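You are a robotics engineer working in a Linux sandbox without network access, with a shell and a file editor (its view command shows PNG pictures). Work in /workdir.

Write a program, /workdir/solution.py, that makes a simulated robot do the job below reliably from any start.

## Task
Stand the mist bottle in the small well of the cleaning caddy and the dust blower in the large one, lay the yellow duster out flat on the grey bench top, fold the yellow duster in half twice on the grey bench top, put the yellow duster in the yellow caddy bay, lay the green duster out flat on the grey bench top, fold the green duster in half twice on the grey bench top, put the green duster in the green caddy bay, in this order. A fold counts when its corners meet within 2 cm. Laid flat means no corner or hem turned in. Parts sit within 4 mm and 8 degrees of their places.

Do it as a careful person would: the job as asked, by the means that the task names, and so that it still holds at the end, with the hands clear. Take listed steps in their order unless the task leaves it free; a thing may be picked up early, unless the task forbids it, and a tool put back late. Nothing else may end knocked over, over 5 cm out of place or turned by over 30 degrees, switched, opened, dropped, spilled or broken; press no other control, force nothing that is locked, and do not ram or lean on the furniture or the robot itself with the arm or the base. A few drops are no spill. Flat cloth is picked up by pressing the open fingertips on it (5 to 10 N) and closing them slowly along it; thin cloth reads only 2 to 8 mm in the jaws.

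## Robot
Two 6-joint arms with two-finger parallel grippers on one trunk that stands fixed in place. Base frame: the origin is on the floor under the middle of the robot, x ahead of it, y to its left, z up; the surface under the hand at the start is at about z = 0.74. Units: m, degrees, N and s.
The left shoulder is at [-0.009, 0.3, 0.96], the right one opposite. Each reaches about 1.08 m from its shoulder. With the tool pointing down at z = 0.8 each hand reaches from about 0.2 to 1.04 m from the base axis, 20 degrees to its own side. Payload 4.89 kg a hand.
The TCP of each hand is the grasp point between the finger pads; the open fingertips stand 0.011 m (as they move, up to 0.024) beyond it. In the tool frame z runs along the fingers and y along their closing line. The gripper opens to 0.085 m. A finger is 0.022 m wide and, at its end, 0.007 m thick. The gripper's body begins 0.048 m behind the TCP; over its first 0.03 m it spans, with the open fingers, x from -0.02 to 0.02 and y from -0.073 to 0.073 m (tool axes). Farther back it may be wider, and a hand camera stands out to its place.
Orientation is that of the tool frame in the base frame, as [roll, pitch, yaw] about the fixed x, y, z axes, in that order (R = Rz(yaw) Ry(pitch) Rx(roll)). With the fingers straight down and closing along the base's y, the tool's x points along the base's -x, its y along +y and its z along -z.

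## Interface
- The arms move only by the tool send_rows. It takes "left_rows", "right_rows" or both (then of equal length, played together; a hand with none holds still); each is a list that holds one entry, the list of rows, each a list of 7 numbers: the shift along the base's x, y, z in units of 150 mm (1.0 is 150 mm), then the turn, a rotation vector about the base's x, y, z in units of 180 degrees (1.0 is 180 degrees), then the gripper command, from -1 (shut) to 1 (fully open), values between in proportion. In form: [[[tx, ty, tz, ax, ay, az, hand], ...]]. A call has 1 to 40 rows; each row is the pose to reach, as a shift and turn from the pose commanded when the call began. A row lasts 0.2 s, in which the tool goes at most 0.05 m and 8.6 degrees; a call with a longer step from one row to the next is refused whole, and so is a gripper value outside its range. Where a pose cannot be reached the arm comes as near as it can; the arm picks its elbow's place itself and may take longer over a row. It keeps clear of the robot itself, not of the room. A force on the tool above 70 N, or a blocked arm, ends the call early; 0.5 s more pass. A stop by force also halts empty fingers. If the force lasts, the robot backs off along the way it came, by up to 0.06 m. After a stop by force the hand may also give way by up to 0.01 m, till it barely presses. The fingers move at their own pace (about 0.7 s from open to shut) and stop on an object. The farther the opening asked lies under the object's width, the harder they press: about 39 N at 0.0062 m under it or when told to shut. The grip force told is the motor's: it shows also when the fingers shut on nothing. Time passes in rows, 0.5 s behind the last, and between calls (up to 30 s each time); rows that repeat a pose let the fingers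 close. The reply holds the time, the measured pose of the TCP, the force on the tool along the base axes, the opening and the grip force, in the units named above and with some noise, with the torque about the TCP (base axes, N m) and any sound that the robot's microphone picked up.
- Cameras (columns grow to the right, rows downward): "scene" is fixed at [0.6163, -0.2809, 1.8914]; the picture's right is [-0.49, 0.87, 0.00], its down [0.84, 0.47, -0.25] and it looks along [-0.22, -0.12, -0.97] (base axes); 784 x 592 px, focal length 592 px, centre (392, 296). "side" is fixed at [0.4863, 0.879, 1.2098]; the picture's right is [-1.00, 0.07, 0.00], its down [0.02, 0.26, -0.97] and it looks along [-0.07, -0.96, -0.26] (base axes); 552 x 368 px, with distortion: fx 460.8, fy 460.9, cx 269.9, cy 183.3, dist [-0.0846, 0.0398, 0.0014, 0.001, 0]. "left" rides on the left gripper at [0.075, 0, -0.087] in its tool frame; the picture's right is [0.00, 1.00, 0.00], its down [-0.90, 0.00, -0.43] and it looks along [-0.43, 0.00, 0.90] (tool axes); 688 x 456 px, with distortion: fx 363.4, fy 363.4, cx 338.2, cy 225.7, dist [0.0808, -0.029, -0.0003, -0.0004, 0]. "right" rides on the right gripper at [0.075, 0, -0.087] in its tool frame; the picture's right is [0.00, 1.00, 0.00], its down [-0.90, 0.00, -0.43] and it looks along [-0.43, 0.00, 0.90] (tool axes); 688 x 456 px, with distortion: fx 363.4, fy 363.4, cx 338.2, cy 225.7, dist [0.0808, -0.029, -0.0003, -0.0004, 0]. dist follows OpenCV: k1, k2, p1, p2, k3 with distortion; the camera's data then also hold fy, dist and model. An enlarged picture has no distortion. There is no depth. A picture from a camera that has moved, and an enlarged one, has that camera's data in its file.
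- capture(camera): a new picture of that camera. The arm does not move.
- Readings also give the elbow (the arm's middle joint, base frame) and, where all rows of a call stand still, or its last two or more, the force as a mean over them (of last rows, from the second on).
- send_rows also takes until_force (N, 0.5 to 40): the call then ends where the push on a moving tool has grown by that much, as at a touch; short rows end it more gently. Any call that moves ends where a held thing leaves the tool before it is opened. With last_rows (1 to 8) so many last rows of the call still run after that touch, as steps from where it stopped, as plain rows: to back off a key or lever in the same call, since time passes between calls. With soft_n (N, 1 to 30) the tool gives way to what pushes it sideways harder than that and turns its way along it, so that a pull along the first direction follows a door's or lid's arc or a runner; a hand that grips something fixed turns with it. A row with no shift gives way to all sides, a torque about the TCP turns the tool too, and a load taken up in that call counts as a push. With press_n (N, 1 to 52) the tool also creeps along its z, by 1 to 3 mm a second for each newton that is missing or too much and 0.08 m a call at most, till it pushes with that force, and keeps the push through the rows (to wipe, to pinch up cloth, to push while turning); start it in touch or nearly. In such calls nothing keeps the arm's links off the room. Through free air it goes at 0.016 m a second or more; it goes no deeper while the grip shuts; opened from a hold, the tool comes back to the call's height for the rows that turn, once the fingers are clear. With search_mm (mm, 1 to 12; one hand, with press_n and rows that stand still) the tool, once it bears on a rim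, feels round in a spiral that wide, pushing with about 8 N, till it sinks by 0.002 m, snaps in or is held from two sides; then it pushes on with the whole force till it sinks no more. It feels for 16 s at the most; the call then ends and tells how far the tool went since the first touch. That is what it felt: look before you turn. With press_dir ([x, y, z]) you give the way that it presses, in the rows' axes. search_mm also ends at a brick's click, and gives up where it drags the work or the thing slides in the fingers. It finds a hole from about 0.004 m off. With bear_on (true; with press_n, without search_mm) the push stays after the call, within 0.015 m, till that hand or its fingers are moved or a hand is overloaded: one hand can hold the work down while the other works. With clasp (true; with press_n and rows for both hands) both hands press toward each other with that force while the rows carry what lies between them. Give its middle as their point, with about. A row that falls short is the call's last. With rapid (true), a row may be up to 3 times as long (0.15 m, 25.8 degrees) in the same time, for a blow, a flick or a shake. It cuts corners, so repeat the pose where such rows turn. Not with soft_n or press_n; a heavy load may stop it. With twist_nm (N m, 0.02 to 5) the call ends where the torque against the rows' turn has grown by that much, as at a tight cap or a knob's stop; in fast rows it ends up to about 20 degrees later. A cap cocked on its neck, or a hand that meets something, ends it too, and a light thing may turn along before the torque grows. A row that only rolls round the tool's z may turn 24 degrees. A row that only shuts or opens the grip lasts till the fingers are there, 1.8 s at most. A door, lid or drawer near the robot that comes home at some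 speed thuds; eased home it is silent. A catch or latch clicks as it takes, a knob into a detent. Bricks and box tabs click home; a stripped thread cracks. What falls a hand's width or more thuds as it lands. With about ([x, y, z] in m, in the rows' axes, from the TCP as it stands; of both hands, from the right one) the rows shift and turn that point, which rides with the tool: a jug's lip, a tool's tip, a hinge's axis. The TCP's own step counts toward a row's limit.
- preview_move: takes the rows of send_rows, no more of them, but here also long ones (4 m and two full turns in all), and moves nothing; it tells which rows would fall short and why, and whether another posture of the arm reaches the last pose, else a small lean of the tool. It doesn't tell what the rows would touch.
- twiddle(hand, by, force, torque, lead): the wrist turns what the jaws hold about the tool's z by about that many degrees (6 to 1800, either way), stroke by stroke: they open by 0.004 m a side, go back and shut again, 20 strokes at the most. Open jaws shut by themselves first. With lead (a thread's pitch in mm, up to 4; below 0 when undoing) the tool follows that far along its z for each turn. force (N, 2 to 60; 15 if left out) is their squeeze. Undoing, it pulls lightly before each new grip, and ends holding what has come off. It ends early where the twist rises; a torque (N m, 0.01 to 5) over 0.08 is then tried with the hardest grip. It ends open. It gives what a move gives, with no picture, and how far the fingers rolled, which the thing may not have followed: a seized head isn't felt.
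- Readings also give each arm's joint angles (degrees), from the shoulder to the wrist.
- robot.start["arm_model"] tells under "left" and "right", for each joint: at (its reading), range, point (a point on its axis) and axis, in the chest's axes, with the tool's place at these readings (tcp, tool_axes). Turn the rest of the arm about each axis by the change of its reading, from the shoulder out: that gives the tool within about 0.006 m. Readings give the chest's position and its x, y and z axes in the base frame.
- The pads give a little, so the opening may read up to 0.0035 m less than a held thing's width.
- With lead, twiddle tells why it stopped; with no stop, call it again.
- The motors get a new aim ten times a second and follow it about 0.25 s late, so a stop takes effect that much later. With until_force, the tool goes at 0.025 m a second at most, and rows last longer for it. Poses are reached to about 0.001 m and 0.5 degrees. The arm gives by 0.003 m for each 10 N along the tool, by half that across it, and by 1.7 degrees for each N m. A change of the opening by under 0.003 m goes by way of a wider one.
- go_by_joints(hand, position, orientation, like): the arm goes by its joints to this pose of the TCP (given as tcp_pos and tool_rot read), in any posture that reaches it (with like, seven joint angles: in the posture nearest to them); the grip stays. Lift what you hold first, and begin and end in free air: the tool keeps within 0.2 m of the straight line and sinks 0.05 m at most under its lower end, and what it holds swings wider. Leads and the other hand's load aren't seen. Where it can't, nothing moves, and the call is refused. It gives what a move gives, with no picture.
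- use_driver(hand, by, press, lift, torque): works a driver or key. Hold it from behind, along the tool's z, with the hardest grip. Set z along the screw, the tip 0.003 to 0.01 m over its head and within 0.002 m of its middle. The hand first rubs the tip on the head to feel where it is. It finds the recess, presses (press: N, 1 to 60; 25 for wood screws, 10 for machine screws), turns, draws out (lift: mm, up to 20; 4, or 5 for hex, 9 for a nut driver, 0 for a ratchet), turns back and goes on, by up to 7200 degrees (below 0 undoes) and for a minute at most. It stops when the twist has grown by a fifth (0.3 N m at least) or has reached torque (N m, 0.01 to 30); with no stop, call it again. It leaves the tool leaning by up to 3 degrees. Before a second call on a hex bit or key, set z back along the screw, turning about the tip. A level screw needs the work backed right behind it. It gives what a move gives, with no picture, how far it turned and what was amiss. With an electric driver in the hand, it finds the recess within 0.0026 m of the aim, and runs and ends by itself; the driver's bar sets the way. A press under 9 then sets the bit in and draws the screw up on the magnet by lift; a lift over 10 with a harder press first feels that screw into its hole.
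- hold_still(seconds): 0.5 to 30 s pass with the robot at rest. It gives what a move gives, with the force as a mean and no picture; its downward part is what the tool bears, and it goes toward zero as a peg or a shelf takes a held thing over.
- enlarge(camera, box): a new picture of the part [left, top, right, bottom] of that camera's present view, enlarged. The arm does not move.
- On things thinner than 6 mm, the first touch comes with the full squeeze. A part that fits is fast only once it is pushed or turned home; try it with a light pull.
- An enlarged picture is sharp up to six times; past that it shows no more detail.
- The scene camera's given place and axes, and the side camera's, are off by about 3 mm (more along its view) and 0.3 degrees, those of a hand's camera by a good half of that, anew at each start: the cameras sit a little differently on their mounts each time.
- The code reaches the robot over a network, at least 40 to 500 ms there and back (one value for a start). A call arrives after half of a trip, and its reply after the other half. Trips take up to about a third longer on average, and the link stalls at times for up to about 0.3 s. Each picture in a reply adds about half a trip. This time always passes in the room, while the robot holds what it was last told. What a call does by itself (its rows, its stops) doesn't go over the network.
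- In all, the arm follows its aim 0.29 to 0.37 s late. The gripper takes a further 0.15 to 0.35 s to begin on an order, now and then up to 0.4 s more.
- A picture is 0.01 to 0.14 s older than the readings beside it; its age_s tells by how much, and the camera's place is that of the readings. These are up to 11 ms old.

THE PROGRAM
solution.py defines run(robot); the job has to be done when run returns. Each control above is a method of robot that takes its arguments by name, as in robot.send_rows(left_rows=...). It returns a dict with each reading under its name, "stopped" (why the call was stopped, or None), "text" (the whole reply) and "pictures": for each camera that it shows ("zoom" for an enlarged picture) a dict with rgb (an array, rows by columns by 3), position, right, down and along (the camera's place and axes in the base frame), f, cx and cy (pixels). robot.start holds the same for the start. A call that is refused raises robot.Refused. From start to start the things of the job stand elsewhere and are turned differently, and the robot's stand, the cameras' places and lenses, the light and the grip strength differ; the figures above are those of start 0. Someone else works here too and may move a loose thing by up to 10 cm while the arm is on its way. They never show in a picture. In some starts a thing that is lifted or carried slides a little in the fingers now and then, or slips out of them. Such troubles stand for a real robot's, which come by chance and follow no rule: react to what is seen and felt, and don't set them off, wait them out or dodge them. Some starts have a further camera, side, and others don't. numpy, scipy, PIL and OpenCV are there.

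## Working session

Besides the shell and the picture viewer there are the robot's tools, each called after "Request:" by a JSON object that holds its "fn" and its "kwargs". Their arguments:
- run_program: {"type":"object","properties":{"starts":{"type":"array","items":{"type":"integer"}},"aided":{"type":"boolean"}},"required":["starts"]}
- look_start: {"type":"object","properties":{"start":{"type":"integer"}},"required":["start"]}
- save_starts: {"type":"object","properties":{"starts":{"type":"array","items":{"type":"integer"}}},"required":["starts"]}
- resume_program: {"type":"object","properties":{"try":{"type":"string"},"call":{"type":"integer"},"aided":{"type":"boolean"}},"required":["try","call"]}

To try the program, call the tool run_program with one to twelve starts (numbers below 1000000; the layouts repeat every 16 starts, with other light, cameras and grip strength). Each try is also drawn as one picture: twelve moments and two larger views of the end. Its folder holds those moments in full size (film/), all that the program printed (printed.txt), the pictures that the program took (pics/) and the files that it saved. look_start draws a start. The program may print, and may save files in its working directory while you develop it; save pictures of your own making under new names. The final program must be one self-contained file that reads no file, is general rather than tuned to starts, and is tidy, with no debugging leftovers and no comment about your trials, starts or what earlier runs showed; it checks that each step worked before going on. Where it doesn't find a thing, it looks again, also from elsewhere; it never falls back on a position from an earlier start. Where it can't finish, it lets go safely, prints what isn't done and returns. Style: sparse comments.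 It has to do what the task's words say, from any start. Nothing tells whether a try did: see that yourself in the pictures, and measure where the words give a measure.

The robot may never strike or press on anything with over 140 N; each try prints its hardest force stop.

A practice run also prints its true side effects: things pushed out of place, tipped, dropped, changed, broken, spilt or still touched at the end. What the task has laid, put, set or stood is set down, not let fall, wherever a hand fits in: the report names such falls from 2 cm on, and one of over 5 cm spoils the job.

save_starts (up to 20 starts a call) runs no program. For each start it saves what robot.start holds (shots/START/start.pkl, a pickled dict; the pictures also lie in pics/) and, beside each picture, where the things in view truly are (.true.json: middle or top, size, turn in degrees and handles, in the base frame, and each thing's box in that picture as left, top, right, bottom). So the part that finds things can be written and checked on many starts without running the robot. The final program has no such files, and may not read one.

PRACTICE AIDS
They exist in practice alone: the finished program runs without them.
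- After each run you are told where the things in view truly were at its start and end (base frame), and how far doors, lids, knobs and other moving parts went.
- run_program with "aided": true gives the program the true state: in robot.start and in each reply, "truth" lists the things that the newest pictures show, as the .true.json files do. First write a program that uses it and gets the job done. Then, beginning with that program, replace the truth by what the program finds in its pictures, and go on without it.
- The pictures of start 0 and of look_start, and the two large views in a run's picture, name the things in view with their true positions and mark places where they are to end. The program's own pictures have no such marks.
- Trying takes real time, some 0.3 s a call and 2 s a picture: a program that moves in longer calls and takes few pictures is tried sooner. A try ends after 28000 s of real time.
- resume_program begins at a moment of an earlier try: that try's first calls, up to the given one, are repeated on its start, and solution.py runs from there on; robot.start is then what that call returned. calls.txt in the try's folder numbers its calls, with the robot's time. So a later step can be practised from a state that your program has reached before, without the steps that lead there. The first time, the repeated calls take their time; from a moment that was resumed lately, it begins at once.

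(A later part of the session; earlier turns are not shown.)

```bash
cd /workdir; sed -n 1,420p dev/cloth.py
```

```text
from dbg import *  #D
import itertools, functools  #D
from collections import namedtuple  #D
SIZE = 0.29
KEEN = 53
SKEW = way(-71)
P = dict(opening=0.05, foot=0.016, two=False, tilt1=40, tilt2=0)  #D

Spot = namedtuple('Spot', 'middle inner cost shift slant', defaults=(0.0, 1, np.zeros(3)))
Stance = namedtuple('Stance', 'cost middle inner shift yaw lean R balls')


class Mishap(Exception):
    pass


def degrees(R):
    return float(np.degrees(np.arccos(np.clip((np.trace(R) - 1) / 2, -1, 1))))


def ramp(x, zero, one):
    return np.clip((x - zero) / (one - zero), 0, 1)


def quadrilateral(xy):
    """The four outermost points, anticlockwise from the far left."""
    hull = cv2.convexHull(xy[:, :2].astype(np.float32))[:, 0].astype(float)
    pick = [int(np.argmax(hull @ way(45 + 90 * k)[:2])) for k in range(4)]
    for k in list(range(4)) * 3:
        d = hull[pick[(k + 1) % 4]] - hull[pick[k - 1]]
        pick[k] = int(np.argmax(hull @ vec(d[1], -d[0])))
    return np.c_[hull[pick], np.zeros(4)]


def squared(xy):
    """Where the lines along the four sides of an outline meet, anticlockwise from the far left."""
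    quad, lines = quadrilateral(xy), []
    for a, b in zip(quad, np.roll(quad, -1, 0)):
        u = unit(b - a)
        s, off = (xy - a) @ u / max(norm(b - a), 1e-6), (xy - a) @ cross(UP, u)
        side = xy[(np.abs(s - 0.5) < 0.38) & (np.abs(off) < 0.035), :2].astype(np.float32)
        if len(side) < 10:
            return quad
        dx, dy, x, y = cv2.fitLine(side, cv2.DIST_L1, 0, 1e-5, 1e-3).ravel()
        lines.append(cross(vec(x, y, 1), vec(x + dx, y + dy, 1)))
    meet = np.array([cross(lines[k - 1], lines[k]) for k in range(4)])
    meet = meet * XY / np.where(np.abs(meet[:, 2:]) > 1e-6, meet[:, 2:], 1e-6)
    return np.where(np.linalg.norm(meet - quad, axis=1, keepdims=True) < 0.05, meet, quad)


class Duster(Outline):
    def __init__(self, relief):
        super().__init__(relief)
        self.share = cv2.contourArea(self.xy[:, :2].astype(np.float32)) / SIZE ** 2
        self.middle = (self.xy.min(0) + self.xy.max(0)) / 2
        inner = cv2.erode(relief.mask.astype(np.uint8), disc(5)) > 0
        self.top = float(np.percentile(relief.height[inner], 99.5)) if inner.any() else 0.0
        self.corners = {int(i): self.corner(i) for i in self.peaks(35)}
        self.quad = squared(self.xy)
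        self.sides = np.linalg.norm(np.roll(self.quad, -1, 0) - self.quad, axis=1)
        self.tips = np.array([self.xy[np.argmin(np.linalg.norm(self.xy - p, axis=1))] for p in self.quad])
        self.blunt = np.linalg.norm(self.tips - self.quad, axis=1)
        self.keen = np.array([self.keenness[np.linalg.norm(self.xy - p, axis=1) < 0.025].max() for p in self.tips])
        quad = self.quad[:, :2].astype(np.float32)
        self.wavy = max(abs(cv2.pointPolygonTest(quad, tuple(map(float, p[:2])), True)) for p in self.xy)
        spokes = [turn(UP, -90 * k) @ (p - self.quad.mean(0)) for k, p in enumerate(self.quad)]
        self.square = self.quad.mean(0) + [turn(UP, 90 * k) @ unit(sum(spokes)) * SIZE / 2 ** 0.5 for k in range(4)]

    def slack(self, i, j):
        """How much nearer two corners lie than those of a flat duster."""
        return norm(self.square[i] - self.square[j]) - norm(self.tips[i] - self.tips[j])

    def flat(self, leeway):
        return (self.share > 0.955 - 0.025 * leeway and self.sides.min() > SIZE - 0.011 - 0.01 * leeway and self.top < 0.018
                and self.wavy < 0.009 + 0.01 * leeway ** 2 and self.blunt.max() < 0.012 + 0.016 * leeway ** 2
                and ((self.keen > KEEN) | (self.blunt < 0.003 + 0.006 * leeway + 0.02 * leeway ** 4)).all())

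    def hems(self, i):
        runs = [self.xy[self.part(i + 3 * s, 14, s)] for s in (1, -1)]
        return runs, [unit(p[-4:].mean(0) - p[:4].mean(0)) for p in runs]

    def corner(self, i):
        """How much a point of the rim looks like a corner of the cloth: square, thin, with straight hems."""
        runs, ways = self.hems(i)
        angle = np.degrees(np.arccos(np.clip(ways[0] @ ways[1], -1, 1)))
        wobble = max(np.abs((p - p.mean(0)) @ cross(UP, w)).max() for p, w in zip(runs, ways))
        thin = sorted(np.percentile(self.thick[self.part(i, 22, s)], 20) for s in (1, -1))
        return float(ramp(abs(angle - 86), 48, 12) * (0.7 + 0.3 * ramp(wobble, 0.005, 0.002))
                     * (0.2 + 0.45 * ramp(thin[0], 0.012, 0.006) + 0.35 * ramp(thin[1], 0.016, 0.006)))

    def apart(self, i, j):
        return min((i - j) % self.n, (j - i) % self.n) * self.STEP

    def holds(self):
        """Points of the rim worth taking hold of: its corners, and where a hem runs out of sight."""
        found = dict(self.corners)
        thin = ndimage.minimum_filter1d(self.thick < 0.007, 21, mode='wrap')
        for i in np.flatnonzero(thin & ~(np.roll(thin, 1) & np.roll(thin, -1))):
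            if all(self.apart(i, j) > 0.05 for j in found):
                found[int(i)] = 0.0
        return found

    def pairs(self, widest):
        """(promise, i, j) for holding up the rim from point i to point j; best are two neighbouring corners."""
        holds, found = self.holds(), []
        for i, j in itertools.permutations(holds, 2):
            part, d = self.part(i, (j - i) % self.n), norm(self.xy[i] - self.xy[j])
            if not 0.09 < d < widest or len(part) > self.n / 2:
                continue
            between = max([q for k, q in holds.items() if k in part[15:-15]], default=0)
            hem = np.mean(ramp(self.thick[part], 0.011, 0.006)) * ramp(d / len(part) / self.STEP, 0.75, 0.93)
            wide = (min(d, SIZE) - 4 * max(0, d - SIZE - 0.008)) / SIZE
            beyond = max(0, cv2.contourArea(self.xy[part, :2].astype(np.float32), True)) / SIZE ** 2
            sure = 0.7 * holds[i] * holds[j] + 0.2 * (holds[i] + holds[j]) - 0.4 * between - 1.5 * beyond
            found.append((sure + wide * (0.7 + 0.6 * hem), i, j))
        return sorted(found, reverse=True)

    def spots(self, i, opening):
        """Ways to pinch the rim at point i."""
        _, ways = self.hems(i)
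        d = unit(cross(UP, ways[0] - ways[1]))
        sharp = float(ramp(ways[0] @ ways[1], -0.9, -0.3))
        found = []
        for angle, deeper in itertools.product((0, -40, 40), (0, 0.018, 0.036) if self.share < 0.7 else (0,)):
            u = turn(UP, angle) @ d
            middle = self.xy[i] + d * (P['foot'] - 0.007 * (1 - sharp) + deeper) + u * opening / 2
            under = np.array([[middle + u * s + cross(UP, u) * t for s in np.linspace(-0.55, 0.65, 30) * opening]
                              for t in (-0.006, 0.006)])
            off = 1 - self.relief.covers(under).mean()
            hem = ramp(self.relief.seen(self.relief.lines, self.relief.behind(under)).max(1).min(), 0.025, 0.05)
            found.append(Spot(middle, u, abs(angle) / 100 + 2 * off + 20 * max(0, self.relief.at(under).max() - 0.007)
                              + 20 * deeper + 1.2 * hem * (1 - self.corners.get(i, 0))))
        return sorted(found, key=lambda spot: spot.cost)[:4]

    def run(self, a, b):
        """Points from a to b and the length of cloth up to each."""
        line = np.linspace(a, b, 100)
        line[:, 2] = ndimage.gaussian_filter1d(self.relief.at(line), 1.5)
        return line * XY, np.r_[0, np.cumsum(np.linalg.norm(np.diff(line, axis=0), axis=1))]

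    def facing(self, d):
        """The side whose outside looks most nearly along d."""
        return int(np.argmax([cross(unit(self.quad[(k + 1) % 4] - self.quad[k]), UP) @ d for k in range(4)]))

    def halfway(self, k, inset):
        """The middle of side k by length of cloth, this far inside the rim."""
        a, b = self.quad[k % 4], self.quad[(k + 1) % 4]
        along = unit(b - a)
        inward = cross(UP, along)
        line, s = self.run(a + along * 0.004 + inward * 0.02, b - along * 0.004 + inward * 0.02)
        p = line[np.searchsorted(s, s[-1] / 2)] - inward * 0.02
        rim = self.xy[np.abs((self.xy - p) @ along) < 0.012]
        rim = rim[np.linalg.norm(rim - p, axis=1) < 0.05]
        return p + inward * (inset + (np.median((rim - p) @ inward) if len(rim) else 0))


class Hands:
    """Moves that keep clear of the room, and the pinches that work cloth."""

    def __init__(self, arms, room):
        self.a, self.room = arms, room

    def clearance(self, ways, start=None):
        start = start or {h: self.a.pose(h) for h in SIDE}
        poses = self.a.rows({h: ways.get(h, []) for h in SIDE}, 0.25, start)
        least = 1.0
        for row in zip(*(poses[h] for h in SIDE)):
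            balls = [body(h, p, R, (g + 1) * 0.0425) for h, (p, R, g) in zip(SIDE, row)]
            gaps = gap(*balls) - 0.008, self.room.gap(np.vstack(balls)), *(0.82 - stretch(h, p, R)[0] for h, (p, R, _) in zip(SIDE, row))
            if min(gaps) < least: self.why = gaps, row[0][0], row[1][0]  #D
            least = min(least, *gaps)
        return least

    def route(self, goals):
        """The clearance and the waypoints of a way to each hand's goals: up first, then round the other arm."""
        best = None
        for aside, height in ((0, 0.84), (0.1, 0.86), (0, 0.95), (0.2, 0.95)):
            ways = {}
            for h, points in goals.items():
                (p, R, _), (q, S, g) = self.a.pose(h), points[0]
                p, step = at(p, max(p[2], height)), vec(0, aside * SIDE[h], 0)
                q = at(q, max(q[2], height)) + step
                roll, half = stretch(h, q, S)[1] - stretch(h, p, R)[1], (p + step + q) / 2
                ways[h] = [(p, reaching(h, p, R, 0.812)) if p[2] > self.a.pos(h)[2] + 0.005 else (),
                           (p + step, reaching(h, p + step, R, 0.812)) if aside and p[2] < 0.99 else (),
                           (half, reaching(h, half, R @ turn(UP, -SIDE[h] * roll / 2), 0.812), g) if abs(roll) > 140 else (),
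                           (q, reaching(h, q, S, 0.812), g), *(points if norm(q - points[0][0]) > 0.001 else [(), *points[1:]])]
            clear = self.clearance(ways)
            if not best or clear > best[0] + 0.002:
                best = clear, ways
            if clear > 0:
                break
        return best

    def travel(self, goals, **options):
        clear, ways = self.route(goals)
        if clear < 0: self.clearance(ways); log('TIGHT', self.why)  #D
        stopped = self.a.move(ways, **options)
        short = max(norm(self.a.pos(h) - points[-1][0]) for h, points in goals.items())
        if stopped or short > 0.012:
            raise Mishap(stopped or 'out of reach')

    def stances(self, hand, spots, opening, z=FELT):
        """The ways for a hand to stand on any of these spots with both fingertips, cheapest first."""
        found = []
        for p, d, cost, shift, slant in spots:
            for yaw, lean in itertools.product((heading(d) - 90, heading(d) + 90), range(-40, 41, 8)):
                R = down(yaw, lean)
                t, end = touching(p, R, opening, z), touching(p + d * shift * opening / 2, R, 0, z)
                (span, roll), (last, _) = stretch(hand, t + UP * 0.03, R), stretch(hand, end, R)
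                if max(span, last) > 0.808 or not -150 < roll < 160 or R[:, 2] @ slant < slant @ slant:
                    continue
                balls = np.vstack([body(hand, t, R, opening), gripper(end, R)])
                if self.room.gap(balls) > 0.002:
                    found.append(Stance(cost + abs(lean) / 60 + abs(wrap(yaw)) / 200, p, d, shift, yaw, lean, R, balls))
        return sorted(found, key=lambda s: s.cost)

    def plans(self, spots, opening, z=FELT):
        """(cost, stance of each hand) for one or two lists of spots, cheapest first."""
        found = []
        for hands in itertools.permutations(SIDE, len(spots)):
            for both in itertools.product(*[self.stances(h, s, opening, z) for h, s in zip(hands, spots)]):
                found.append((sum(s.cost for s in both), dict(zip(hands, both))))
        return (p for p in sorted(found, key=lambda p: p[0]) if len(spots) == 1 or gap(*[s.balls for s in p[1].values()]) > 0.012)

    def rest(self, hand):
        return [(vec(0.62, 0.34 * SIDE[hand], 1.0), down(), 1.0)]

    def above(self, plan, opening, z=FELT):
        goals = {h: self.rest(h) for h in SIDE}
        for h, s in plan.items():
            t = touching(s.middle, s.R, opening, z)
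            goals[h] = [(t + UP * 0.04, reaching(h, t + UP * 0.04, s.R, 0.812), jaw(opening)), (t - s.R[:, 2] * 0.005, s.R)]
        return goals

    def press(self, hands, force, **options):
        for _ in range(3):
            self.a.play({h: [self.a.pose(h)] * 3 for h in hands}, press_n=force, **options)
            if min(self.a.force(h)[2] for h in hands) > 0.4 * force:
                break

    def pinch(self, plan, opening, z=FELT, force=6, alone=True):
        """Pinch up a pleat; with shift the inner finger stays where it is."""
        a = self.a
        self.travel({h: goal for h, goal in self.above(plan, opening, z).items() if alone or h in plan})
        self.press(plan, force)
        for h in plan: log('pressed', state(a, h))  #D
        a.play({h: [(a.pos(h) + s.inner * s.shift * opening / 2 * f, a.rot(h), jaw(opening * (1 - f)))
                    for f in np.linspace(0, 1, 2 + int(opening / 0.006))[1:]] for h, s in plan.items()}, press_n=force)
        weak = [h for h in plan if a.now[h + '_finger_force'] < 22]
        if weak:
            a.play({h: [(a.pos(h), a.rot(h), g) for g in (jaw(max(0.0032, a.width(h) + 0.0005)), SHUT)] for h in weak})
        for h in plan: log('pinched', state(a, h))  #D
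        self.check(plan)

    def unpinch(self, inner, opening, more=0.0):
        """Press the pleat's foot on the bench and draw it out flat with the outer finger."""
        a = self.a
        self.press(inner, 4)
        for h in inner: log('landed', state(a, h))  #D
        a.play({h: [(a.pos(h) - d * (opening / 2 + more) * f - a.rot(h)[:, 2] * (tip(opening * f) - tip(0)), a.rot(h), jaw(opening * f))
                    for f in np.linspace(0, 1, 8)[1:]] for h, d in inner.items()}, press_n=4)
        for h in inner: log('unpinched', state(a, h))  #D

    def holding(self, hand):
        return self.a.grip[hand] == SHUT and self.a.width(hand) > 0.00025

    def check(self, hands, stopped=None):
        if stopped or not all(map(self.holding, hands)):
            raise Mishap(stopped or 'the cloth is not in the fingers')

    def carry(self, *steps, **options):
        self.check(steps[0], self.a.move({h: [s[h] for s in steps] for h in steps[0]}, **options))

    def tips(self, hand):
        return self.a.pos(hand) + self.a.rot(hand)[:, 2] * tip(0)

    @staticmethod
    def held(hand, q, R):
        """A pose like R that puts the shut fingertips at q."""
        for _ in range(2):
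            R = reaching(hand, q - R[:, 2] * tip(0), R, 0.808)
        return q - R[:, 2] * tip(0), R, SHUT

    def level(self, hand, q, yaw, lean):
        """A pose with both shut fingertips level on q, leaning as nearly as asked as the arm can."""
        for other in sorted(range(-36, 37, 4), key=lambda x: abs(x - lean)):
            R = down(yaw, other)
            if stretch(hand, touching(q, R, 0, q[2]), R)[0] < 0.803:
                return touching(q, R, 0, q[2]), R, SHUT
        return self.held(hand, q, down(yaw))


class Laundry(Hands):
    """The work on the dusters, done on the clear strip of bench between the caddy and the wall."""

    def __init__(self, arms, room, near, wall, mid):
        super().__init__(arms, room)
        self.near, self.wall, self.mid = near, wall, mid
        self.chance = np.random.default_rng(start_no())
        self.n = 0  #D

    def rest(self, hand):
        return [(vec(0.62, self.mid + 0.44 * SIDE[hand], 1.0), down(), 1.0)]

    def survey(self, colour, low, high, tallest=0.07):
        """The relief of a duster within a rectangle of the bench."""
        a, y = self.a, (low[1] + high[1]) / 2
        hand = 'right' if y < 0.03 else 'left'
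        for x in max(0.3, low[0] + 0.12) - np.arange(0, 0.15, 0.01):
            spots = [vec(x, y + s * 0.055 * SIDE[hand], 1.135) for s in (-1, 1)]
            R = reaching(hand, spots[0], down())
            if x < 0.27 or a.expect(hand, (spots[1], R)).project(vec(low[0], y, TOP))[1] > -5:
                break
        grid = Grid(low, high, 0.0008)
        corners = [vec(x, y + s * (high[1] - y), TOP) for x in (low[0], high[0]) for s in (-0.9, 0.9)]
        self.travel({hand: [(spots[1], R, 1.0)], OTHER[hand]: self.rest(OTHER[hand])}, hold=2)
        first = a.zoom(hand, corners)
        a.move({hand: [(spots[0], R)]}, hold=2)
        second = a.zoom(hand, corners)
        relief = Relief(first, second, grid, colour, tallest)
        self.n += 1; self.name = f'L{self.n:02d}'; self.last = relief  #D
        pickle.dump((first.data, second.data, grid, colour), open(self.name + '.pkl', 'wb')); save(self.name + '.png', draw(relief))  #D
        if relief.mask.sum() * grid.res ** 2 < 0.003:
            raise Mishap('the duster is out of sight')
        v = Duster(relief)
        log('look', self.name, hand, 'area', v.share, 'sides', v.sides, 'top', v.top, 'wavy', v.wavy, 'blunt', v.blunt, 'keen', v.keen.round(), 'corners', sorted(v.corners.values())[::-1][:5])  #D
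        return v

    def look(self, colour):
        return self.survey(colour, (self.near - 0.03, self.mid - 0.29), (self.wall + 0.02, self.mid + 0.29))

    def mark(self, v, text, plan=None):  #D
        marks = [('l', v.xy[k], v.xy[k] - v.inward[k] * 0.004, (0, 255, 0)) for k in range(0, v.n, 3) if v.thick[k] < 0.007]  #D
        marks += [('t', v.xy[i], f'{q:.1f}') for i, q in v.corners.items() if q > 0.1]  #D
        marks += [('l', s.middle - s.inner * 0.02, s.middle + s.inner * 0.02, (255, 0, 255) if h == 'left' else (0, 255, 255)) for h, s in (plan or {}).items()]  #D
        save(self.name + '.png', draw(v.relief, marks + [('T', v.relief.grid.high - vec(0.035, 0.02), text)]))  #D

    def fetch(self, colour, place, toward=None, opening=0.045):
        """Take a duster by an outlying part, away from the other one, and trail it on the strip."""
        v = self.survey(colour, place[:2] - 0.17, place[:2] + 0.17, 0.09)
        grid = v.relief.grid
        other = coloured(v.relief.rgb, 'green' if colour == 'yellow' else 'yellow').astype(np.uint8)
        apart = (ndimage.distance_transform_edt(cv2.morphologyEx(other, cv2.MORPH_OPEN, disc(4)) == 0) * grid.res
                 if other.sum() > 500 else np.ones(grid.shape))
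        spots = []
        for i, depth in itertools.product(range(0, v.n, 8), (0.03, 0.05)):
            u = v.inward[i]
            p = v.xy[i] + u * depth
            off = 1 - v.relief.covers(p + np.outer(np.linspace(-0.6, 0.6, 9), u * opening)).mean()
            crowded = max(0, 0.08 - v.relief.seen(apart, v.relief.behind(p[None]))[0])
            out = norm(p - v.middle) if toward is None else 3 * (p - v.middle) @ toward
            spots.append(Spot(p, u, 3 * off + 25 * crowded - 8 * out + 0.2 * self.chance.random(), 0))
        hand = 'left' if place[1] > self.mid else 'right'
        for stance in self.stances(hand, sorted(spots, key=lambda s: s.cost)[:40], opening, TOP + 0.012):
            plan, z = {hand: stance}, TOP + max(0.012, v.relief.at(stance.middle[None])[0] - 0.02)
            if self.route(self.above(plan, opening, z))[0] > 0:
                self.mark(v, 'fetch', plan)  #D
                self.pinch(plan, opening, z, 7)
                self.carry({hand: self.held(hand, at(stance.middle, TOP + 0.47), stance.R)}, speed=0.15, hold=2)
                log('lifted', state(self.a, hand))  #D
                return self.trail(hand, opening, -SIDE[hand], 0.47)
        raise Mishap('no hold within reach')

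    def trail(self, hand, opening, s, height=0.32):
        """Hang what one hand holds and draw it out along the strip, toward the left or (s < 0) the right."""
        a = self.a
        R, here = a.rot(hand), self.tips(hand)
        x = self.near + 0.16
        top = vec(x, self.mid - 0.27 * s, TOP + max(0.37, height - 0.04))
        half = SIDE[hand] * (stretch(hand, a.pos(hand), R)[1] - stretch(hand, a.pos(hand), down())[1]) / 2
        apex = here + (top - here) * vec(1, 1, 0) * min(0.4, 0.1 / norm((top - here)[:2]))
        log('trail', hand, s)  #D
        self.carry(*[{hand: self.held(hand, q, S)} for q, S in (
            (at(here, max(here[2], TOP + 0.07)), R), (at(apex, TOP + height), down(half)), (top, down()),
            (vec(x, self.mid + 0.07 * s, TOP + 0.05), down()), (vec(x, self.mid + 0.18 * s, FELT + 0.004), down()))])
        if abs(a.rot(hand)[2, 1]) < 0.04:
            self.unpinch({hand: vec(0, -s, 0)}, opening)
        else:
            a.move({hand: [(None, None, jaw(opening))]})

    def abreast(self, plan, centre, d, spin, rest=0):
        """Poses that hold the pinches d apart across the bench, once turned by spin less rest."""
        return {h: self.held(h, centre + way(90 - rest) * SIDE[h] * d / 2, turn(UP, spin - rest) @ s.R) for h, s in plan.items()}

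    def lifting(self, plan, opening):
        """The turn, the distance between the pinches and the steps that hang the cloth between both hands."""
        left, right = (at(plan[h].middle + plan[h].inner * opening / 2, FELT) for h in SIDE)
        spin, d, centre = wrap(90 - heading(left - right)), norm(left - right), (left + right) / 2
        top = vec(self.near + 0.1, self.mid, TOP + 0.33)
        steps = [self.abreast(plan, centre + UP * 0.04, d, spin, spin)]
        steps += [self.abreast(plan, centre + (top - centre) * vec(f, f, min(1, 1.5 * f)), d, spin, spin * (1 - f))
                  for f in (0.25, 0.5, 0.75, 1)]
        return spin, top, steps

    def choose(self, v, opening, widest):
        """The best two-handed hold that the arms can take and lift: (plan, whether it is laid away from the robot)."""
        best = None
        options = [(promise + 0.12 * self.chance.random(), i, j) for promise, i, j in v.pairs(widest)]
        for promise, i, j in sorted(options, reverse=True)[:6]:
            if best and promise < best[0]:
                break
            out, tried = cross(unit(v.xy[j] - v.xy[i]), UP), 0
            for cost, plan in self.plans([v.spots(i, opening), v.spots(j, opening)], opening):
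                spin = wrap(90 - heading(plan['left'].middle - plan['right'].middle))
                if abs(spin) > 115 or not all(-150 < 20 + SIDE[h] * (wrap(s.yaw) + spin) < 160 for h, s in plan.items()):
                    continue
                away = (turn(UP, spin) @ out)[0] > 0
                worth = promise - 0.15 * cost - abs(spin) / 1500
                tried += 1
                if tried > 12:
                    break
                if best and worth < best[0]:
                    continue
                steps = self.lifting(plan, opening)[2]
                if (self.clearance({h: [s[h] for s in steps] for h in SIDE}, steps[0]) > 0
                        and self.route(self.above(plan, opening))[0] > 0):
                    best = worth, plan, away
            log('option', promise, v.xy[i][:2], v.xy[j][:2], tried, best and best[0])  #D
        return best and best[1:]
```

```bash
cd /workdir; sed -n 420,700p dev/cloth.py; echo ------; cat solution.py
```

```text
        return best and best[1:]

    def spread(self, plan, away, opening, flip):
        """Hang what both hands hold, draw it taut, swing it out and lay it down with the held side leading."""
        a = self.a
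        spin, top, steps = self.lifting(plan, opening)
        self.carry(*steps, speed=0.2)
        if (a.force('right') - a.force('left'))[1] < 4:
            a.move({h: [pose] for h, pose in self.abreast(plan, top, 0.38, spin).items()}, speed=0.025, until_force=2.5)
        d, pull = norm(self.tips('left') - self.tips('right')), (a.force('right') - a.force('left'))[1] / 2
        log('taut', d, 'pull', pull, 'spin', spin, 'away', away, a.width('left'), a.width('right'))  #D
        self.check(SIDE)
        d -= 0.003 + max(pull, 0) * 0.001
        inner = {h: turn(UP, spin) @ s.inner for h, s in plan.items()}
        foot = 0.022 + opening * max(abs(u[0]) for u in inner.values())
        if away != flip:
            ahead, start, back, end = 1, self.near + 0.23, self.near - 0.01, self.wall - 0.025 - foot
        else:
            ahead, start, back, end = -1, self.near + 0.05, self.wall - 0.06, self.near + 0.012 + foot
        while self.room.gap(np.vstack([body(h, p, R) for h, (p, R, _) in self.abreast(plan, vec(back, self.mid, TOP + 0.28), d, spin).items()])) < 0.01 and back > self.near:
            back -= 0.005
        steps = [self.abreast(plan, vec(x, self.mid, TOP + z), d, spin)
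                 for x, z in ((start, 0.31), (back, 0.285), (end - 0.03 * ahead, 0.04), (end + 0.008 * ahead, 0.03), (end, 0.012))]
        level = {h: self.level(h, vec(end, self.mid + SIDE[h] * (d / 2 - 0.006), FELT + 0.003), s.yaw + spin, s.lean) for h, s in plan.items()}
        opened = {h: (p - inner[h] * (opening / 2 + 0.006), R, jaw(opening)) for h, (p, R, _) in level.items()}
        neat = (not flip and max(abs(R[2, 1]) for _, R, _ in level.values()) < 0.04
                and self.clearance({h: [level[h], opened[h]] for h in SIDE}, steps[-2]) > 0)
        self.carry(steps[0], speed=0.15)
        self.carry(*steps[1:4], speed=0.55, rapid=True)
        self.carry(level if neat else steps[4], speed=0.08)
        log('laid', neat, state(a, 'left'), state(a, 'right'))  #D
        if neat:
            self.unpinch(inner, opening, 0.006)
        else:
            a.move({h: [(None, None, jaw(0.025))] for h in SIDE})
        return d

    def shake_out(self, v, widest, flip, opening=0.05):
        """Spread the cloth from two holds no wider apart than given, or else trail it from one; tell the width."""
        choice = self.choose(v, opening, widest)
        if choice:
            self.mark(v, 'spread', choice[0])  #D
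            self.pinch(choice[0], opening)
            return self.spread(*choice, opening, flip)
        holds = v.holds()
        for i in sorted(holds, key=lambda i: -holds[i] - 3 * norm(v.xy[i] - v.middle) - 0.3 * self.chance.random()):
            for _, plan in itertools.islice(self.plans([v.spots(i, opening)], opening), 6):
                (hand, stance), = plan.items()
                if self.route(self.above(plan, opening))[0] > 0:
                    self.mark(v, 'trail', plan)  #D
                    self.pinch(plan, opening)
                    self.trail(hand, opening, -np.sign(stance.R[:, 1] @ stance.inner))
                    return 0.0
        raise Mishap('no hold within reach')

    def stroke(self, v, places, slides, force):
        """Press shut fingertips on one or two places and slide them, or hold fast with no slide; tell whether the arms could."""
        a = self.a
        spots = [[Spot(p, way(heading(u) + x), 0.1 * (x != 0)) for x in (0, 45, -45, 90)] for p, u in zip(places, slides)]
        for _, plan in itertools.islice(self.plans(spots, 0.0), 20):
            above = self.above(plan, 0.0)
            slide = {h: slides[int(norm(s.middle - places[0]) > 1e-6)] for h, s in plan.items()}
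            start = {h: (*above[h][-1][:2], SHUT) for h in SIDE}
            if self.clearance({h: [(start[h][0] + slide[h] - UP * 0.005,)] for h in plan}, start) > 0 and self.route(above)[0] > 0:
                self.mark(v, 'stroke', plan)  #D
                self.travel(above)
                moving = [h for h in plan if slide[h].any()]
                for h in set(plan) - set(moving):
                    self.press([h], 3 * force, press_dir=[0, 0, -1], bear_on=True)
                self.press(moving, force, press_dir=[0, 0, -1])
                a.move({h: [(a.pos(h) + slide[h],)] for h in moving}, speed=0.025, press_n=force, press_dir=[0, 0, -1])
                log('drawn' if len(moving) == 2 else 'brush' if len(plan) == 2 else 'bare', slides, *[state(a, h) for h in plan])  #D
                a.move({h: [(a.pos(h) + UP * 0.025,)] for h in plan})
                return True
        log('cannot draw')  #D
        return False

    def draw_out(self, v, pair):
        """Slide two corners to where those of a flat duster would lie."""
        ends = np.array([v.tips[k] + unit(v.square.mean(0) - v.square[k]) * (0.016 if v.keen[k] > KEEN else 0.035) for k in pair])
        apart = unit(ends[1] - ends[0])
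        slides = v.square[pair,] - v.tips[pair,]
        slides += np.outer((-0.5, 0.5), apart) * (v.slack(*pair) + 0.006) - np.outer(slides @ apart, apart)
        x = (v.tips[pair,] + slides)[:, 0]
        slides[:, 0] += max(0, self.near + 0.02 - x.min()) - max(0, x.max() - self.wall + 0.03)
        return self.stroke(v, ends, slides, 4)

    def smooth(self, v):
        for first in sorted(itertools.combinations(range(4), 2), key=lambda pair: -v.slack(*pair))[:3]:
            if self.draw_out(v, first):
                rest = tuple(k for k in range(4) if k not in first)
                if v.slack(*rest) > 0.012:
                    self.draw_out(v, rest)
                return True
        return False

    def brush(self, v, k, angles):
        """Hold the duster's middle and brush outward over corner k, which opens it if it is turned up."""
        depth, out = np.clip(v.blunt[k], 0.008, 0.04), unit(v.square[k] - v.square.mean(0))
        for angle in angles:
            u = turn(UP, angle * np.sign(out[0] * out[1])) @ out
            start = v.tips[k] - out * depth - u * 0.018
            if self.stroke(v, [start, start - u * 0.15], [u * (2 * depth + 0.032), 0 * u], 5):
                return True
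        return False

    def flatten(self, colour, tries=60):
        strokes, brushed, rounds, idle, best, width = 0, 0, 0, 0, 0.0, 0.0
        for _ in range(tries):
            try:
                v = self.look(colour)
                if v.flat(np.clip(rounds / 16 - 0.2, 0, 1)):
                    return v
                flip = False
                if v.share > 0.8 and v.sides.min() > SIZE - 0.075:
                    strokes, rounds, k = strokes + 1, rounds + 1, int(np.argmin(v.keen - 1000 * v.blunt * (v.keen < KEEN)))
                    if v.keen[k] < KEEN and (strokes > 1 or v.share > 0.94):
                        brushed += 1
                        flip = brushed > 2
                        if not flip and self.brush(v, k, (0, 20, 35) if brushed == 1 else (35, -20, 0)):
                            continue
                    if not flip and strokes <= (3 if v.wavy > 0.022 else 6) and self.smooth(v):
                        continue
                diagonal = width > 0.25 and v.share < 0.6
                idle = 0 if v.share > best + 0.05 else idle + (not diagonal or idle == 0)
                strokes, brushed, best = 0, 0, max(best, v.share)
                stuck = idle > (1 if v.share < 0.6 else 3) and v.share < 0.8
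                widest = 0.8 * np.ptp(v.xy[:, 1]) if diagonal else 0.315 if v.share > 0.38 else 1.0
                if flip: log('FLIP')  #D
                width = self.shake_out(v, 0 if stuck else widest, flip)
                if flip or not width:
                    best, idle = 0.0, 0
            except Mishap as e:
                log('MISHAP', e, state(self.a, 'left'), state(self.a, 'right'))  #D
                self.let_go()
                if 'sight' in str(e): break  #D
            if time.time() - T0 > P.get('limit', 1e9): break  #D

    def let_go(self):
        """Set down on the strip whatever cloth the hands still hold."""
        a = self.a
        raised = [h for h in SIDE if self.holding(h) and self.tips(h)[2] > TOP + 0.06]
        if len(raised) == 1:
            a.move(self.route({OTHER[raised[0]]: self.rest(OTHER[raised[0]])})[1])
            try:
                return self.trail(raised[0], 0.04, SIDE[raised[0]])
            except Mishap:
                pass
        a.move({h: [self.held(h, at(self.tips(h), min(self.tips(h)[2], TOP + 0.03)), a.rot(h)) if self.holding(h) else (),
                    (None, None, max(a.grip[h], jaw(0.03)))] for h in SIDE})

    def laying(self, plan, spin, spine, ahead, length, tilt, drag, z=TOP):
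        """The steps that lift a pinched fold, turn it by spin, and lay it down with its spine leading."""
        middle = sum(s.middle for s in plan.values()) / len(plan)
        hung = at(spine - ahead * (length + 0.02 + drag), z + length + 0.03)
        steps = [(at(middle, hung[2]), 0, 0), ((at(middle, hung[2]) + hung) / 2, 0.5, 0), (hung, 1, 0),
                 (at(spine - ahead * (length + 0.01 + 0.4 * drag), z + length - 0.005 - drag / 8), 1, 0.2),
                 (at(spine - ahead * 0.025, z + 0.03), 1, 0.8), (at(spine, z + 0.012), 1, 1)]
        return [{h: self.held(h, p + turn(UP, spin * f) @ (s.middle - middle), turn(cross(UP, ahead), tilt * g) @ turn(UP, spin * f) @ s.R)
                 for h, s in plan.items()} for p, f, g in steps]

    def lay(self, plan, course):
        """Lift what is pinched, draw its ridge taut, lay it down and slip the fingers off it."""
        a = self.a
        self.carry(course(plan)[0], speed=0.1)
        if len(plan) == 2:
            apart = unit((self.tips('left') - self.tips('right')) * XY)
            before = norm(self.tips('left') - self.tips('right'))  #D
            a.move({h: [(a.pos(h) + apart * SIDE[h] * 0.012,)] for h in plan}, speed=0.008, until_force=1.5)
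            log('tauten', norm(self.tips('left') - self.tips('right')) - before, (a.force('right') - a.force('left')) @ apart / 2)  #D
        steps = course({h: s._replace(middle=self.tips(h) * XY) for h, s in plan.items()})
        for h in plan: log('hung', state(a, h))  #D
        P.get('peek', lambda: 0)()  #D
        self.carry(*steps[1:3], speed=0.12, hold=2)
        self.carry(*steps[3:], speed=0.1)
        for h in plan: log('laid', state(a, h))  #D
        a.move({h: [(a.pos(h) + UP * 0.012 * abs(a.rot(h)[2, 1]), None, jaw(0.028))] for h in plan}, speed=0.1)
        a.move({h: [(a.pos(h) - a.rot(h)[:, 2] * 0.04 + UP * 0.01,)] for h in plan}, speed=0.1)

    def folding(self, spots, across, spine, ahead, tilt, drag, opening):
        """How to pinch both ends of a line over the cloth and lay it down as the spine, what lay across now underneath."""
        spin, options = wrap(heading(ahead) - heading(across)), []
        for (cost, plan), part in itertools.product(itertools.islice(self.plans([[s] for s in spots], opening), 40), (1, 0.6, 0.2)):
            course = functools.partial(self.laying, spin=spin, spine=spine, ahead=ahead, length=SIZE / 2 - opening / 2, tilt=tilt * part, drag=drag)
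            steps = course(plan)
            bent = max(degrees(step[h][1] @ (turn(UP, spin * f) @ s.R).T) for step, f in zip(steps, (0, 0.5, 1)) for h, s in plan.items())
            if all(-160 < stretch(h, *step[h][:2])[1] < 168 for step in steps for h in plan):
                options.append((cost + bent / 15 - part, plan, course, steps))
        for _, plan, course, steps in sorted(options, key=lambda option: option[0]):
            if self.clearance({h: [s[h] for s in steps] for h in plan}, steps[0]) > 0 and self.route(self.above(plan, opening))[0] > 0:
                log('tilt', course.keywords['tilt'], _, {h: (s.yaw, s.lean) for h, s in plan.items()}, [round(degrees(s[h][1] @ plan[h].R.T)) for h in plan for s in steps[2::3]])  #D
                return plan, course
        raise Mishap('the fold is out of reach')

    def first_fold(self, v, proud, opening=0.04):
        """Fold the duster into a slanting strip, which both arms can reach, with the lower hem a little proud."""
        k = v.facing(way(0))
        ends = [v.halfway(k + j, 0.014) for j in (1, 3)]
        across = unit(cross(ends[0] - ends[1], UP))
        plan, course = self.folding([Spot(p - across * proud / 2, across, 0, 0) for p in ends], across,
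                                    vec(self.near + 0.165, self.mid, 0) + SKEW * 0.07, SKEW, 20, 0.07, opening)
        self.mark(v, 'fold', plan)  #D
        self.pinch(plan, opening, force=9)
        self.lay(plan, course)

    def bare(self, v):
        """Push the upper hem back a little at the strip's middle, so that fingertips find the lower one."""
        k = v.facing(-SKEW)
        return self.stroke(v, [v.halfway(k, 0.016)], [cross(UP, unit(v.quad[(k + 1) % 4] - v.quad[k])) * 0.011], 3)

    def second_fold(self, v, anyway, opening=0.04):
        """Fold the strip, if the pinch at its open side takes both layers; tell whether it was folded."""
        k = v.facing(SKEW)
        spine, edge = v.halfway(k, 0.0), v.halfway(k + 2, 0.0)
        u = unit(spine - edge)
        across = cross(u, UP)
        spots = [Spot(spine - u * 0.009, across, 0, 0, -u * 0.13), Spot(edge + u * 0.013, across, 0, 0, u * 0.33)]
        plan, course = self.folding(spots, across, vec(self.near + 0.04, self.mid, 0), way(180), P['tilt2'], 0.07, opening)
        self.mark(v, 'fold', plan)  #D
        hand = min(plan, key=lambda h: norm(plan[h].middle - edge))
        self.pinch({hand: plan[hand]}, opening, force=9)
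        log('CATCH', self.a.width(hand))  #D
        if self.a.width(hand) < 0.003 and not anyway:
            self.unpinch({hand: 0 * u}, opening)
            return False
        self.pinch({OTHER[hand]: plan[OTHER[hand]]}, opening, force=9, alone=False)
        self.lay(plan, course)
        return True

    def stow(self, v, bay, opening=0.065):
        k = v.facing(way(180))
        inner = cross(UP, unit(v.quad[(k + 1) % 4] - v.quad[k]))
        _, plan = next(self.plans([[Spot(v.halfway(k, 0.02), inner)]], opening, FELT + 0.006))
        self.mark(v, 'stow', plan); log('stance', {h: (s.yaw, s.lean) for h, s in plan.items()})  #D
        self.pinch(plan, opening, FELT + 0.006, force=9)
        plan, ahead = {h: s._replace(middle=self.tips(h) * XY) for h, s in plan.items()}, way(180)
        self.lay(plan, functools.partial(self.laying, spin=-heading(inner), spine=bay + ahead * 0.05, ahead=ahead, length=0.11, tilt=0, drag=0, z=TOP + 0.01))


def setup(robot):  #D
    import glob  #D
    T = {}  #D
    for f in glob.glob(f'/workdir/shots/{start_no() % 16}/pics/*.true.json'):  #D
        for t in json.load(open(f))['things']: T[t['name']] = t  #D
    for t in robot.start.get('truth', []): T[t['name']] = t  #D
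    cx, cy, _ = T['grey bench top']['top']; tub = T['cloth tub']  #D
    room = Room(walls=[block((cx + 0.89, 0), (1, 3), 0, 3)], tub=frame(tub['centre'], tub['size'][:2], tub['yaw'], 0.79, 0.015),  #D
                basket=[block((cx - 0.138, cy + 0.559), (0.45, 0.29), 0, 0.815), block((cx - 0.138, cy + 0.559), (0.38, 0.22), 0, 0.845)],  #D
                caddy=[b for x in (-1, 1) for b in frame((cx - 0.16 + x * 0.0965, cy + 0.035), (0.195, 0.195), 0, 0.766, 0.004)])  #D
    for n in ('mist bottle', 'dust blower'):  #D
        if n in T and T[n]['centre'][2] > 0.78: room[n] = [block(T[n]['centre'], (0, 0), 0, 0.865, 0.03)]  #D
    w = Laundry(Arms(robot), room, cx + 0.035, cx + 0.39, min(0.0, cy + 0.23))  #D
    return w, T  #D
------
import sys; sys.path.insert(0,'/workdir/dev')
from cloth import *
import cloth
def shot(a,h,name,c,half):
    p=a.zoom(h,[c+vec(x,y,0)*half for x in(-1,1) for y in(-1,1)]); save(name+'.png',p.rgb)
def aim(target,dist,yaw,pitch):
    R=down(yaw,pitch-25.5); along=R@unit(vec(-.43,0,.9))
    return target-along*dist-R@vec(.075,0,-.087),R,1.0
def close(w,name,c,dist,yaw,pitch,half):
    try: w.travel({'left':[aim(c,dist,yaw,pitch)],'right':w.rest('right')},hold=2)
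    except Mishap as e: log('noview',e)
    shot(w.a,'left',f'{name}{w.n:02d}',c,half)
def single(w,spot,o):
    for _,plan in itertools.islice(w.plans([[spot]],o),8):
        if w.route(w.above(plan,o))[0]>0: return plan,next(iter(plan))
    raise Mishap('cannot')
def cure(w,v,k,kind,name):
    a=w.a; out=unit(v.square[k]-v.square.mean(0)); t=v.tips[k]; side=cross(out,UP)
    if kind in 'ABE':
        p=t-out*{'A':0.016,'B':0.006,'E':0.004}[kind]
        plan,h=single(w,Spot(p,out if abs(out[1])>abs(out[0]) else side),0.0)
        w.travel(w.above(plan,0.0))
        w.press([h],25,press_dir=[0,0,-1]); p0,R0,_=a.pose(h); q=w.tips(h)
        if kind=='B':
            pts=[(p0+d*0.006,) for d in (out,side,-out,-side,out,side,-out,0*out)]
        else: pts=[(p0+out*(0.02 if kind=='A' else -0.025),)]
        a.move({h:pts},speed=0.025,press_n=25,press_dir=[0,0,-1])
        a.move({h:[(a.pos(h)+UP*0.03,),(None,None,jaw(0.05))]})
    else:
        o=0.045
        plan,h=single(w,Spot(t-out*0.012,-out,0,-0.0) if kind=='C' else Spot(t-out*0.013,side,0,0),o)
        w.pinch(plan,o,force=9); log('w',a.width(h))
        a.move({h:[(a.pos(h)+UP*0.025+out*0.01,),(None,None,jaw(0.05))]},speed=0.08,hold=2)
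    shot(a,h,name,at(t,TOP+0.005),0.03)
VAR=[('a',.04,9,0,.013),('a',.07,9,0,.013),('a',.04,22,0,.013),('a',.07,22,24,.009),('a',.07,4,0,.013),('p',.06,9,0,.008),('p',.05,9,0,.035),('a',.055,9,16,.002)]
@guarded
def run(robot):
    w,T=setup(robot); a=w.a; P['limit']=1100; P['tilt2']=25; rng=np.random.default_rng(start_no()); fake=os.environ.get('FAKE')
    colour='yellow'; place=np.array(T[colour+' duster']['centre']); log('STEP',colour)
    for _ in range(3):
        try: w.fetch(colour,place); break
        except Mishap as e: log('MISHAP',e); w.let_go()
    cloth.KEEN=0
    v=w.flatten(colour)
    if not v: return
    for i,kind in enumerate(rng.permutation(list('ABCDE'))):
        k=int(np.argmin(v.keen))
        if (v.keen[k]>50 and not fake) or time.time()-T0>1150: break
        try:
            if i==0:
                plan,h=single(w,Spot(v.tips[k],way(90)),0.05); w.travel({x:y[:1] for x,y in w.above(plan,0.05).items()},hold=2); shot(a,h,f'K{w.n:02d}_0',at(v.tips[k],TOP+0.005),0.03)
            log('CURE',kind,k,v.keen[k]); cure(w,v,k,kind,f'K{w.n:02d}_{kind}')
        except Mishap as e: log('MISHAP',e); w.let_go()
        v=w.look(colour)
    if not v.flat(0.3):
        P['limit']=1400; v=w.flatten(colour)
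        if not v: return
    log('FOLD',0)
    w.first_fold(v,0.0); v=w.look(colour)
    close(w,'E',v.halfway(v.facing(-SKEW),0)+UP*TOP,0.33,-71,50,0.11)
    for i,n in enumerate(rng.permutation(len(VAR))):
        if time.time()-T0>1650: break
        kind,o,F,lean,inset=VAR[n]; k=v.facing(-SKEW); along=unit(v.quad[(k+1)%4]-v.quad[k]); u=cross(UP,along)
        p=v.halfway(k,0)+along*(0.065,-0.055)[i%2]; rim=v.xy[np.argmin(np.linalg.norm(v.xy-p,axis=1))]; p=rim+u*inset
        if kind=='a': s=Stance(0,p,along,0,heading(u),lean,down(heading(u),lean),None)
        else:
            yaw=heading(u)+90; lean=next((l for l in range(0,41,8) if stretch('left',touching(p,down(yaw,l),o)+UP*0.04,down(yaw,l))[0]<0.8),40); s=Stance(0,p,u,0,yaw,lean,down(yaw,lean),None)
        try:
            if stretch('left',touching(p,s.R,o)+UP*0.02,s.R)[0]>0.812: raise Mishap('far')
            w.pinch({'left':s},o,force=F); w0=a.width('left'); q=at(a.pos('left'),touching(p,s.R,0)[2])
            up=w.held('left',w.tips('left')+UP*0.045,s.R); a.move({'left':[up]},speed=0.1,hold=2)
            log('TRY',n,i,w0,a.width('left')); shot(a,'left',f'T{i}_v{n}_{w0*1000:.1f}',at(rim,TOP+0.02),0.045)
            a.move({'left':[(q+UP*0.003,s.R)]},speed=0.08); w.unpinch({'left':0*u},o); a.move({'left':[(a.pos('left')+UP*0.03,)]})
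        except Mishap as e: log('MISHAP',n,e); w.let_go()
        if i%2: v=w.look(colour)
    v=w.look(colour)
    try:
        o=0.07; k=v.facing(SKEW); spine,edge=v.halfway(k,0.0),v.halfway(k+2,0.0); u=unit(spine-edge); across=cross(u,UP)
        spots=[Spot(spine-u*0.009,across,0,0,-u*0.13),Spot(edge+u*0.013,across,0,0,u*0.2)]
        plan,course=w.folding(spots,across,vec(w.near+0.04,w.mid,0),way(180),25,0.07,o)
        if start_no()%2:
            w.pinch({'right':plan['right']},o,force=9); w.pinch({'left':plan['left']},o,force=9,alone=False)
        else: w.pinch(plan,o,force=9)
        log('CATCH',a.width('left')); w.lay(plan,course); v=w.look(colour); close(w,'F',at(v.middle,TOP),0.36,-90,40,0.085)
    except Mishap as e: log('MISHAP',e)
```

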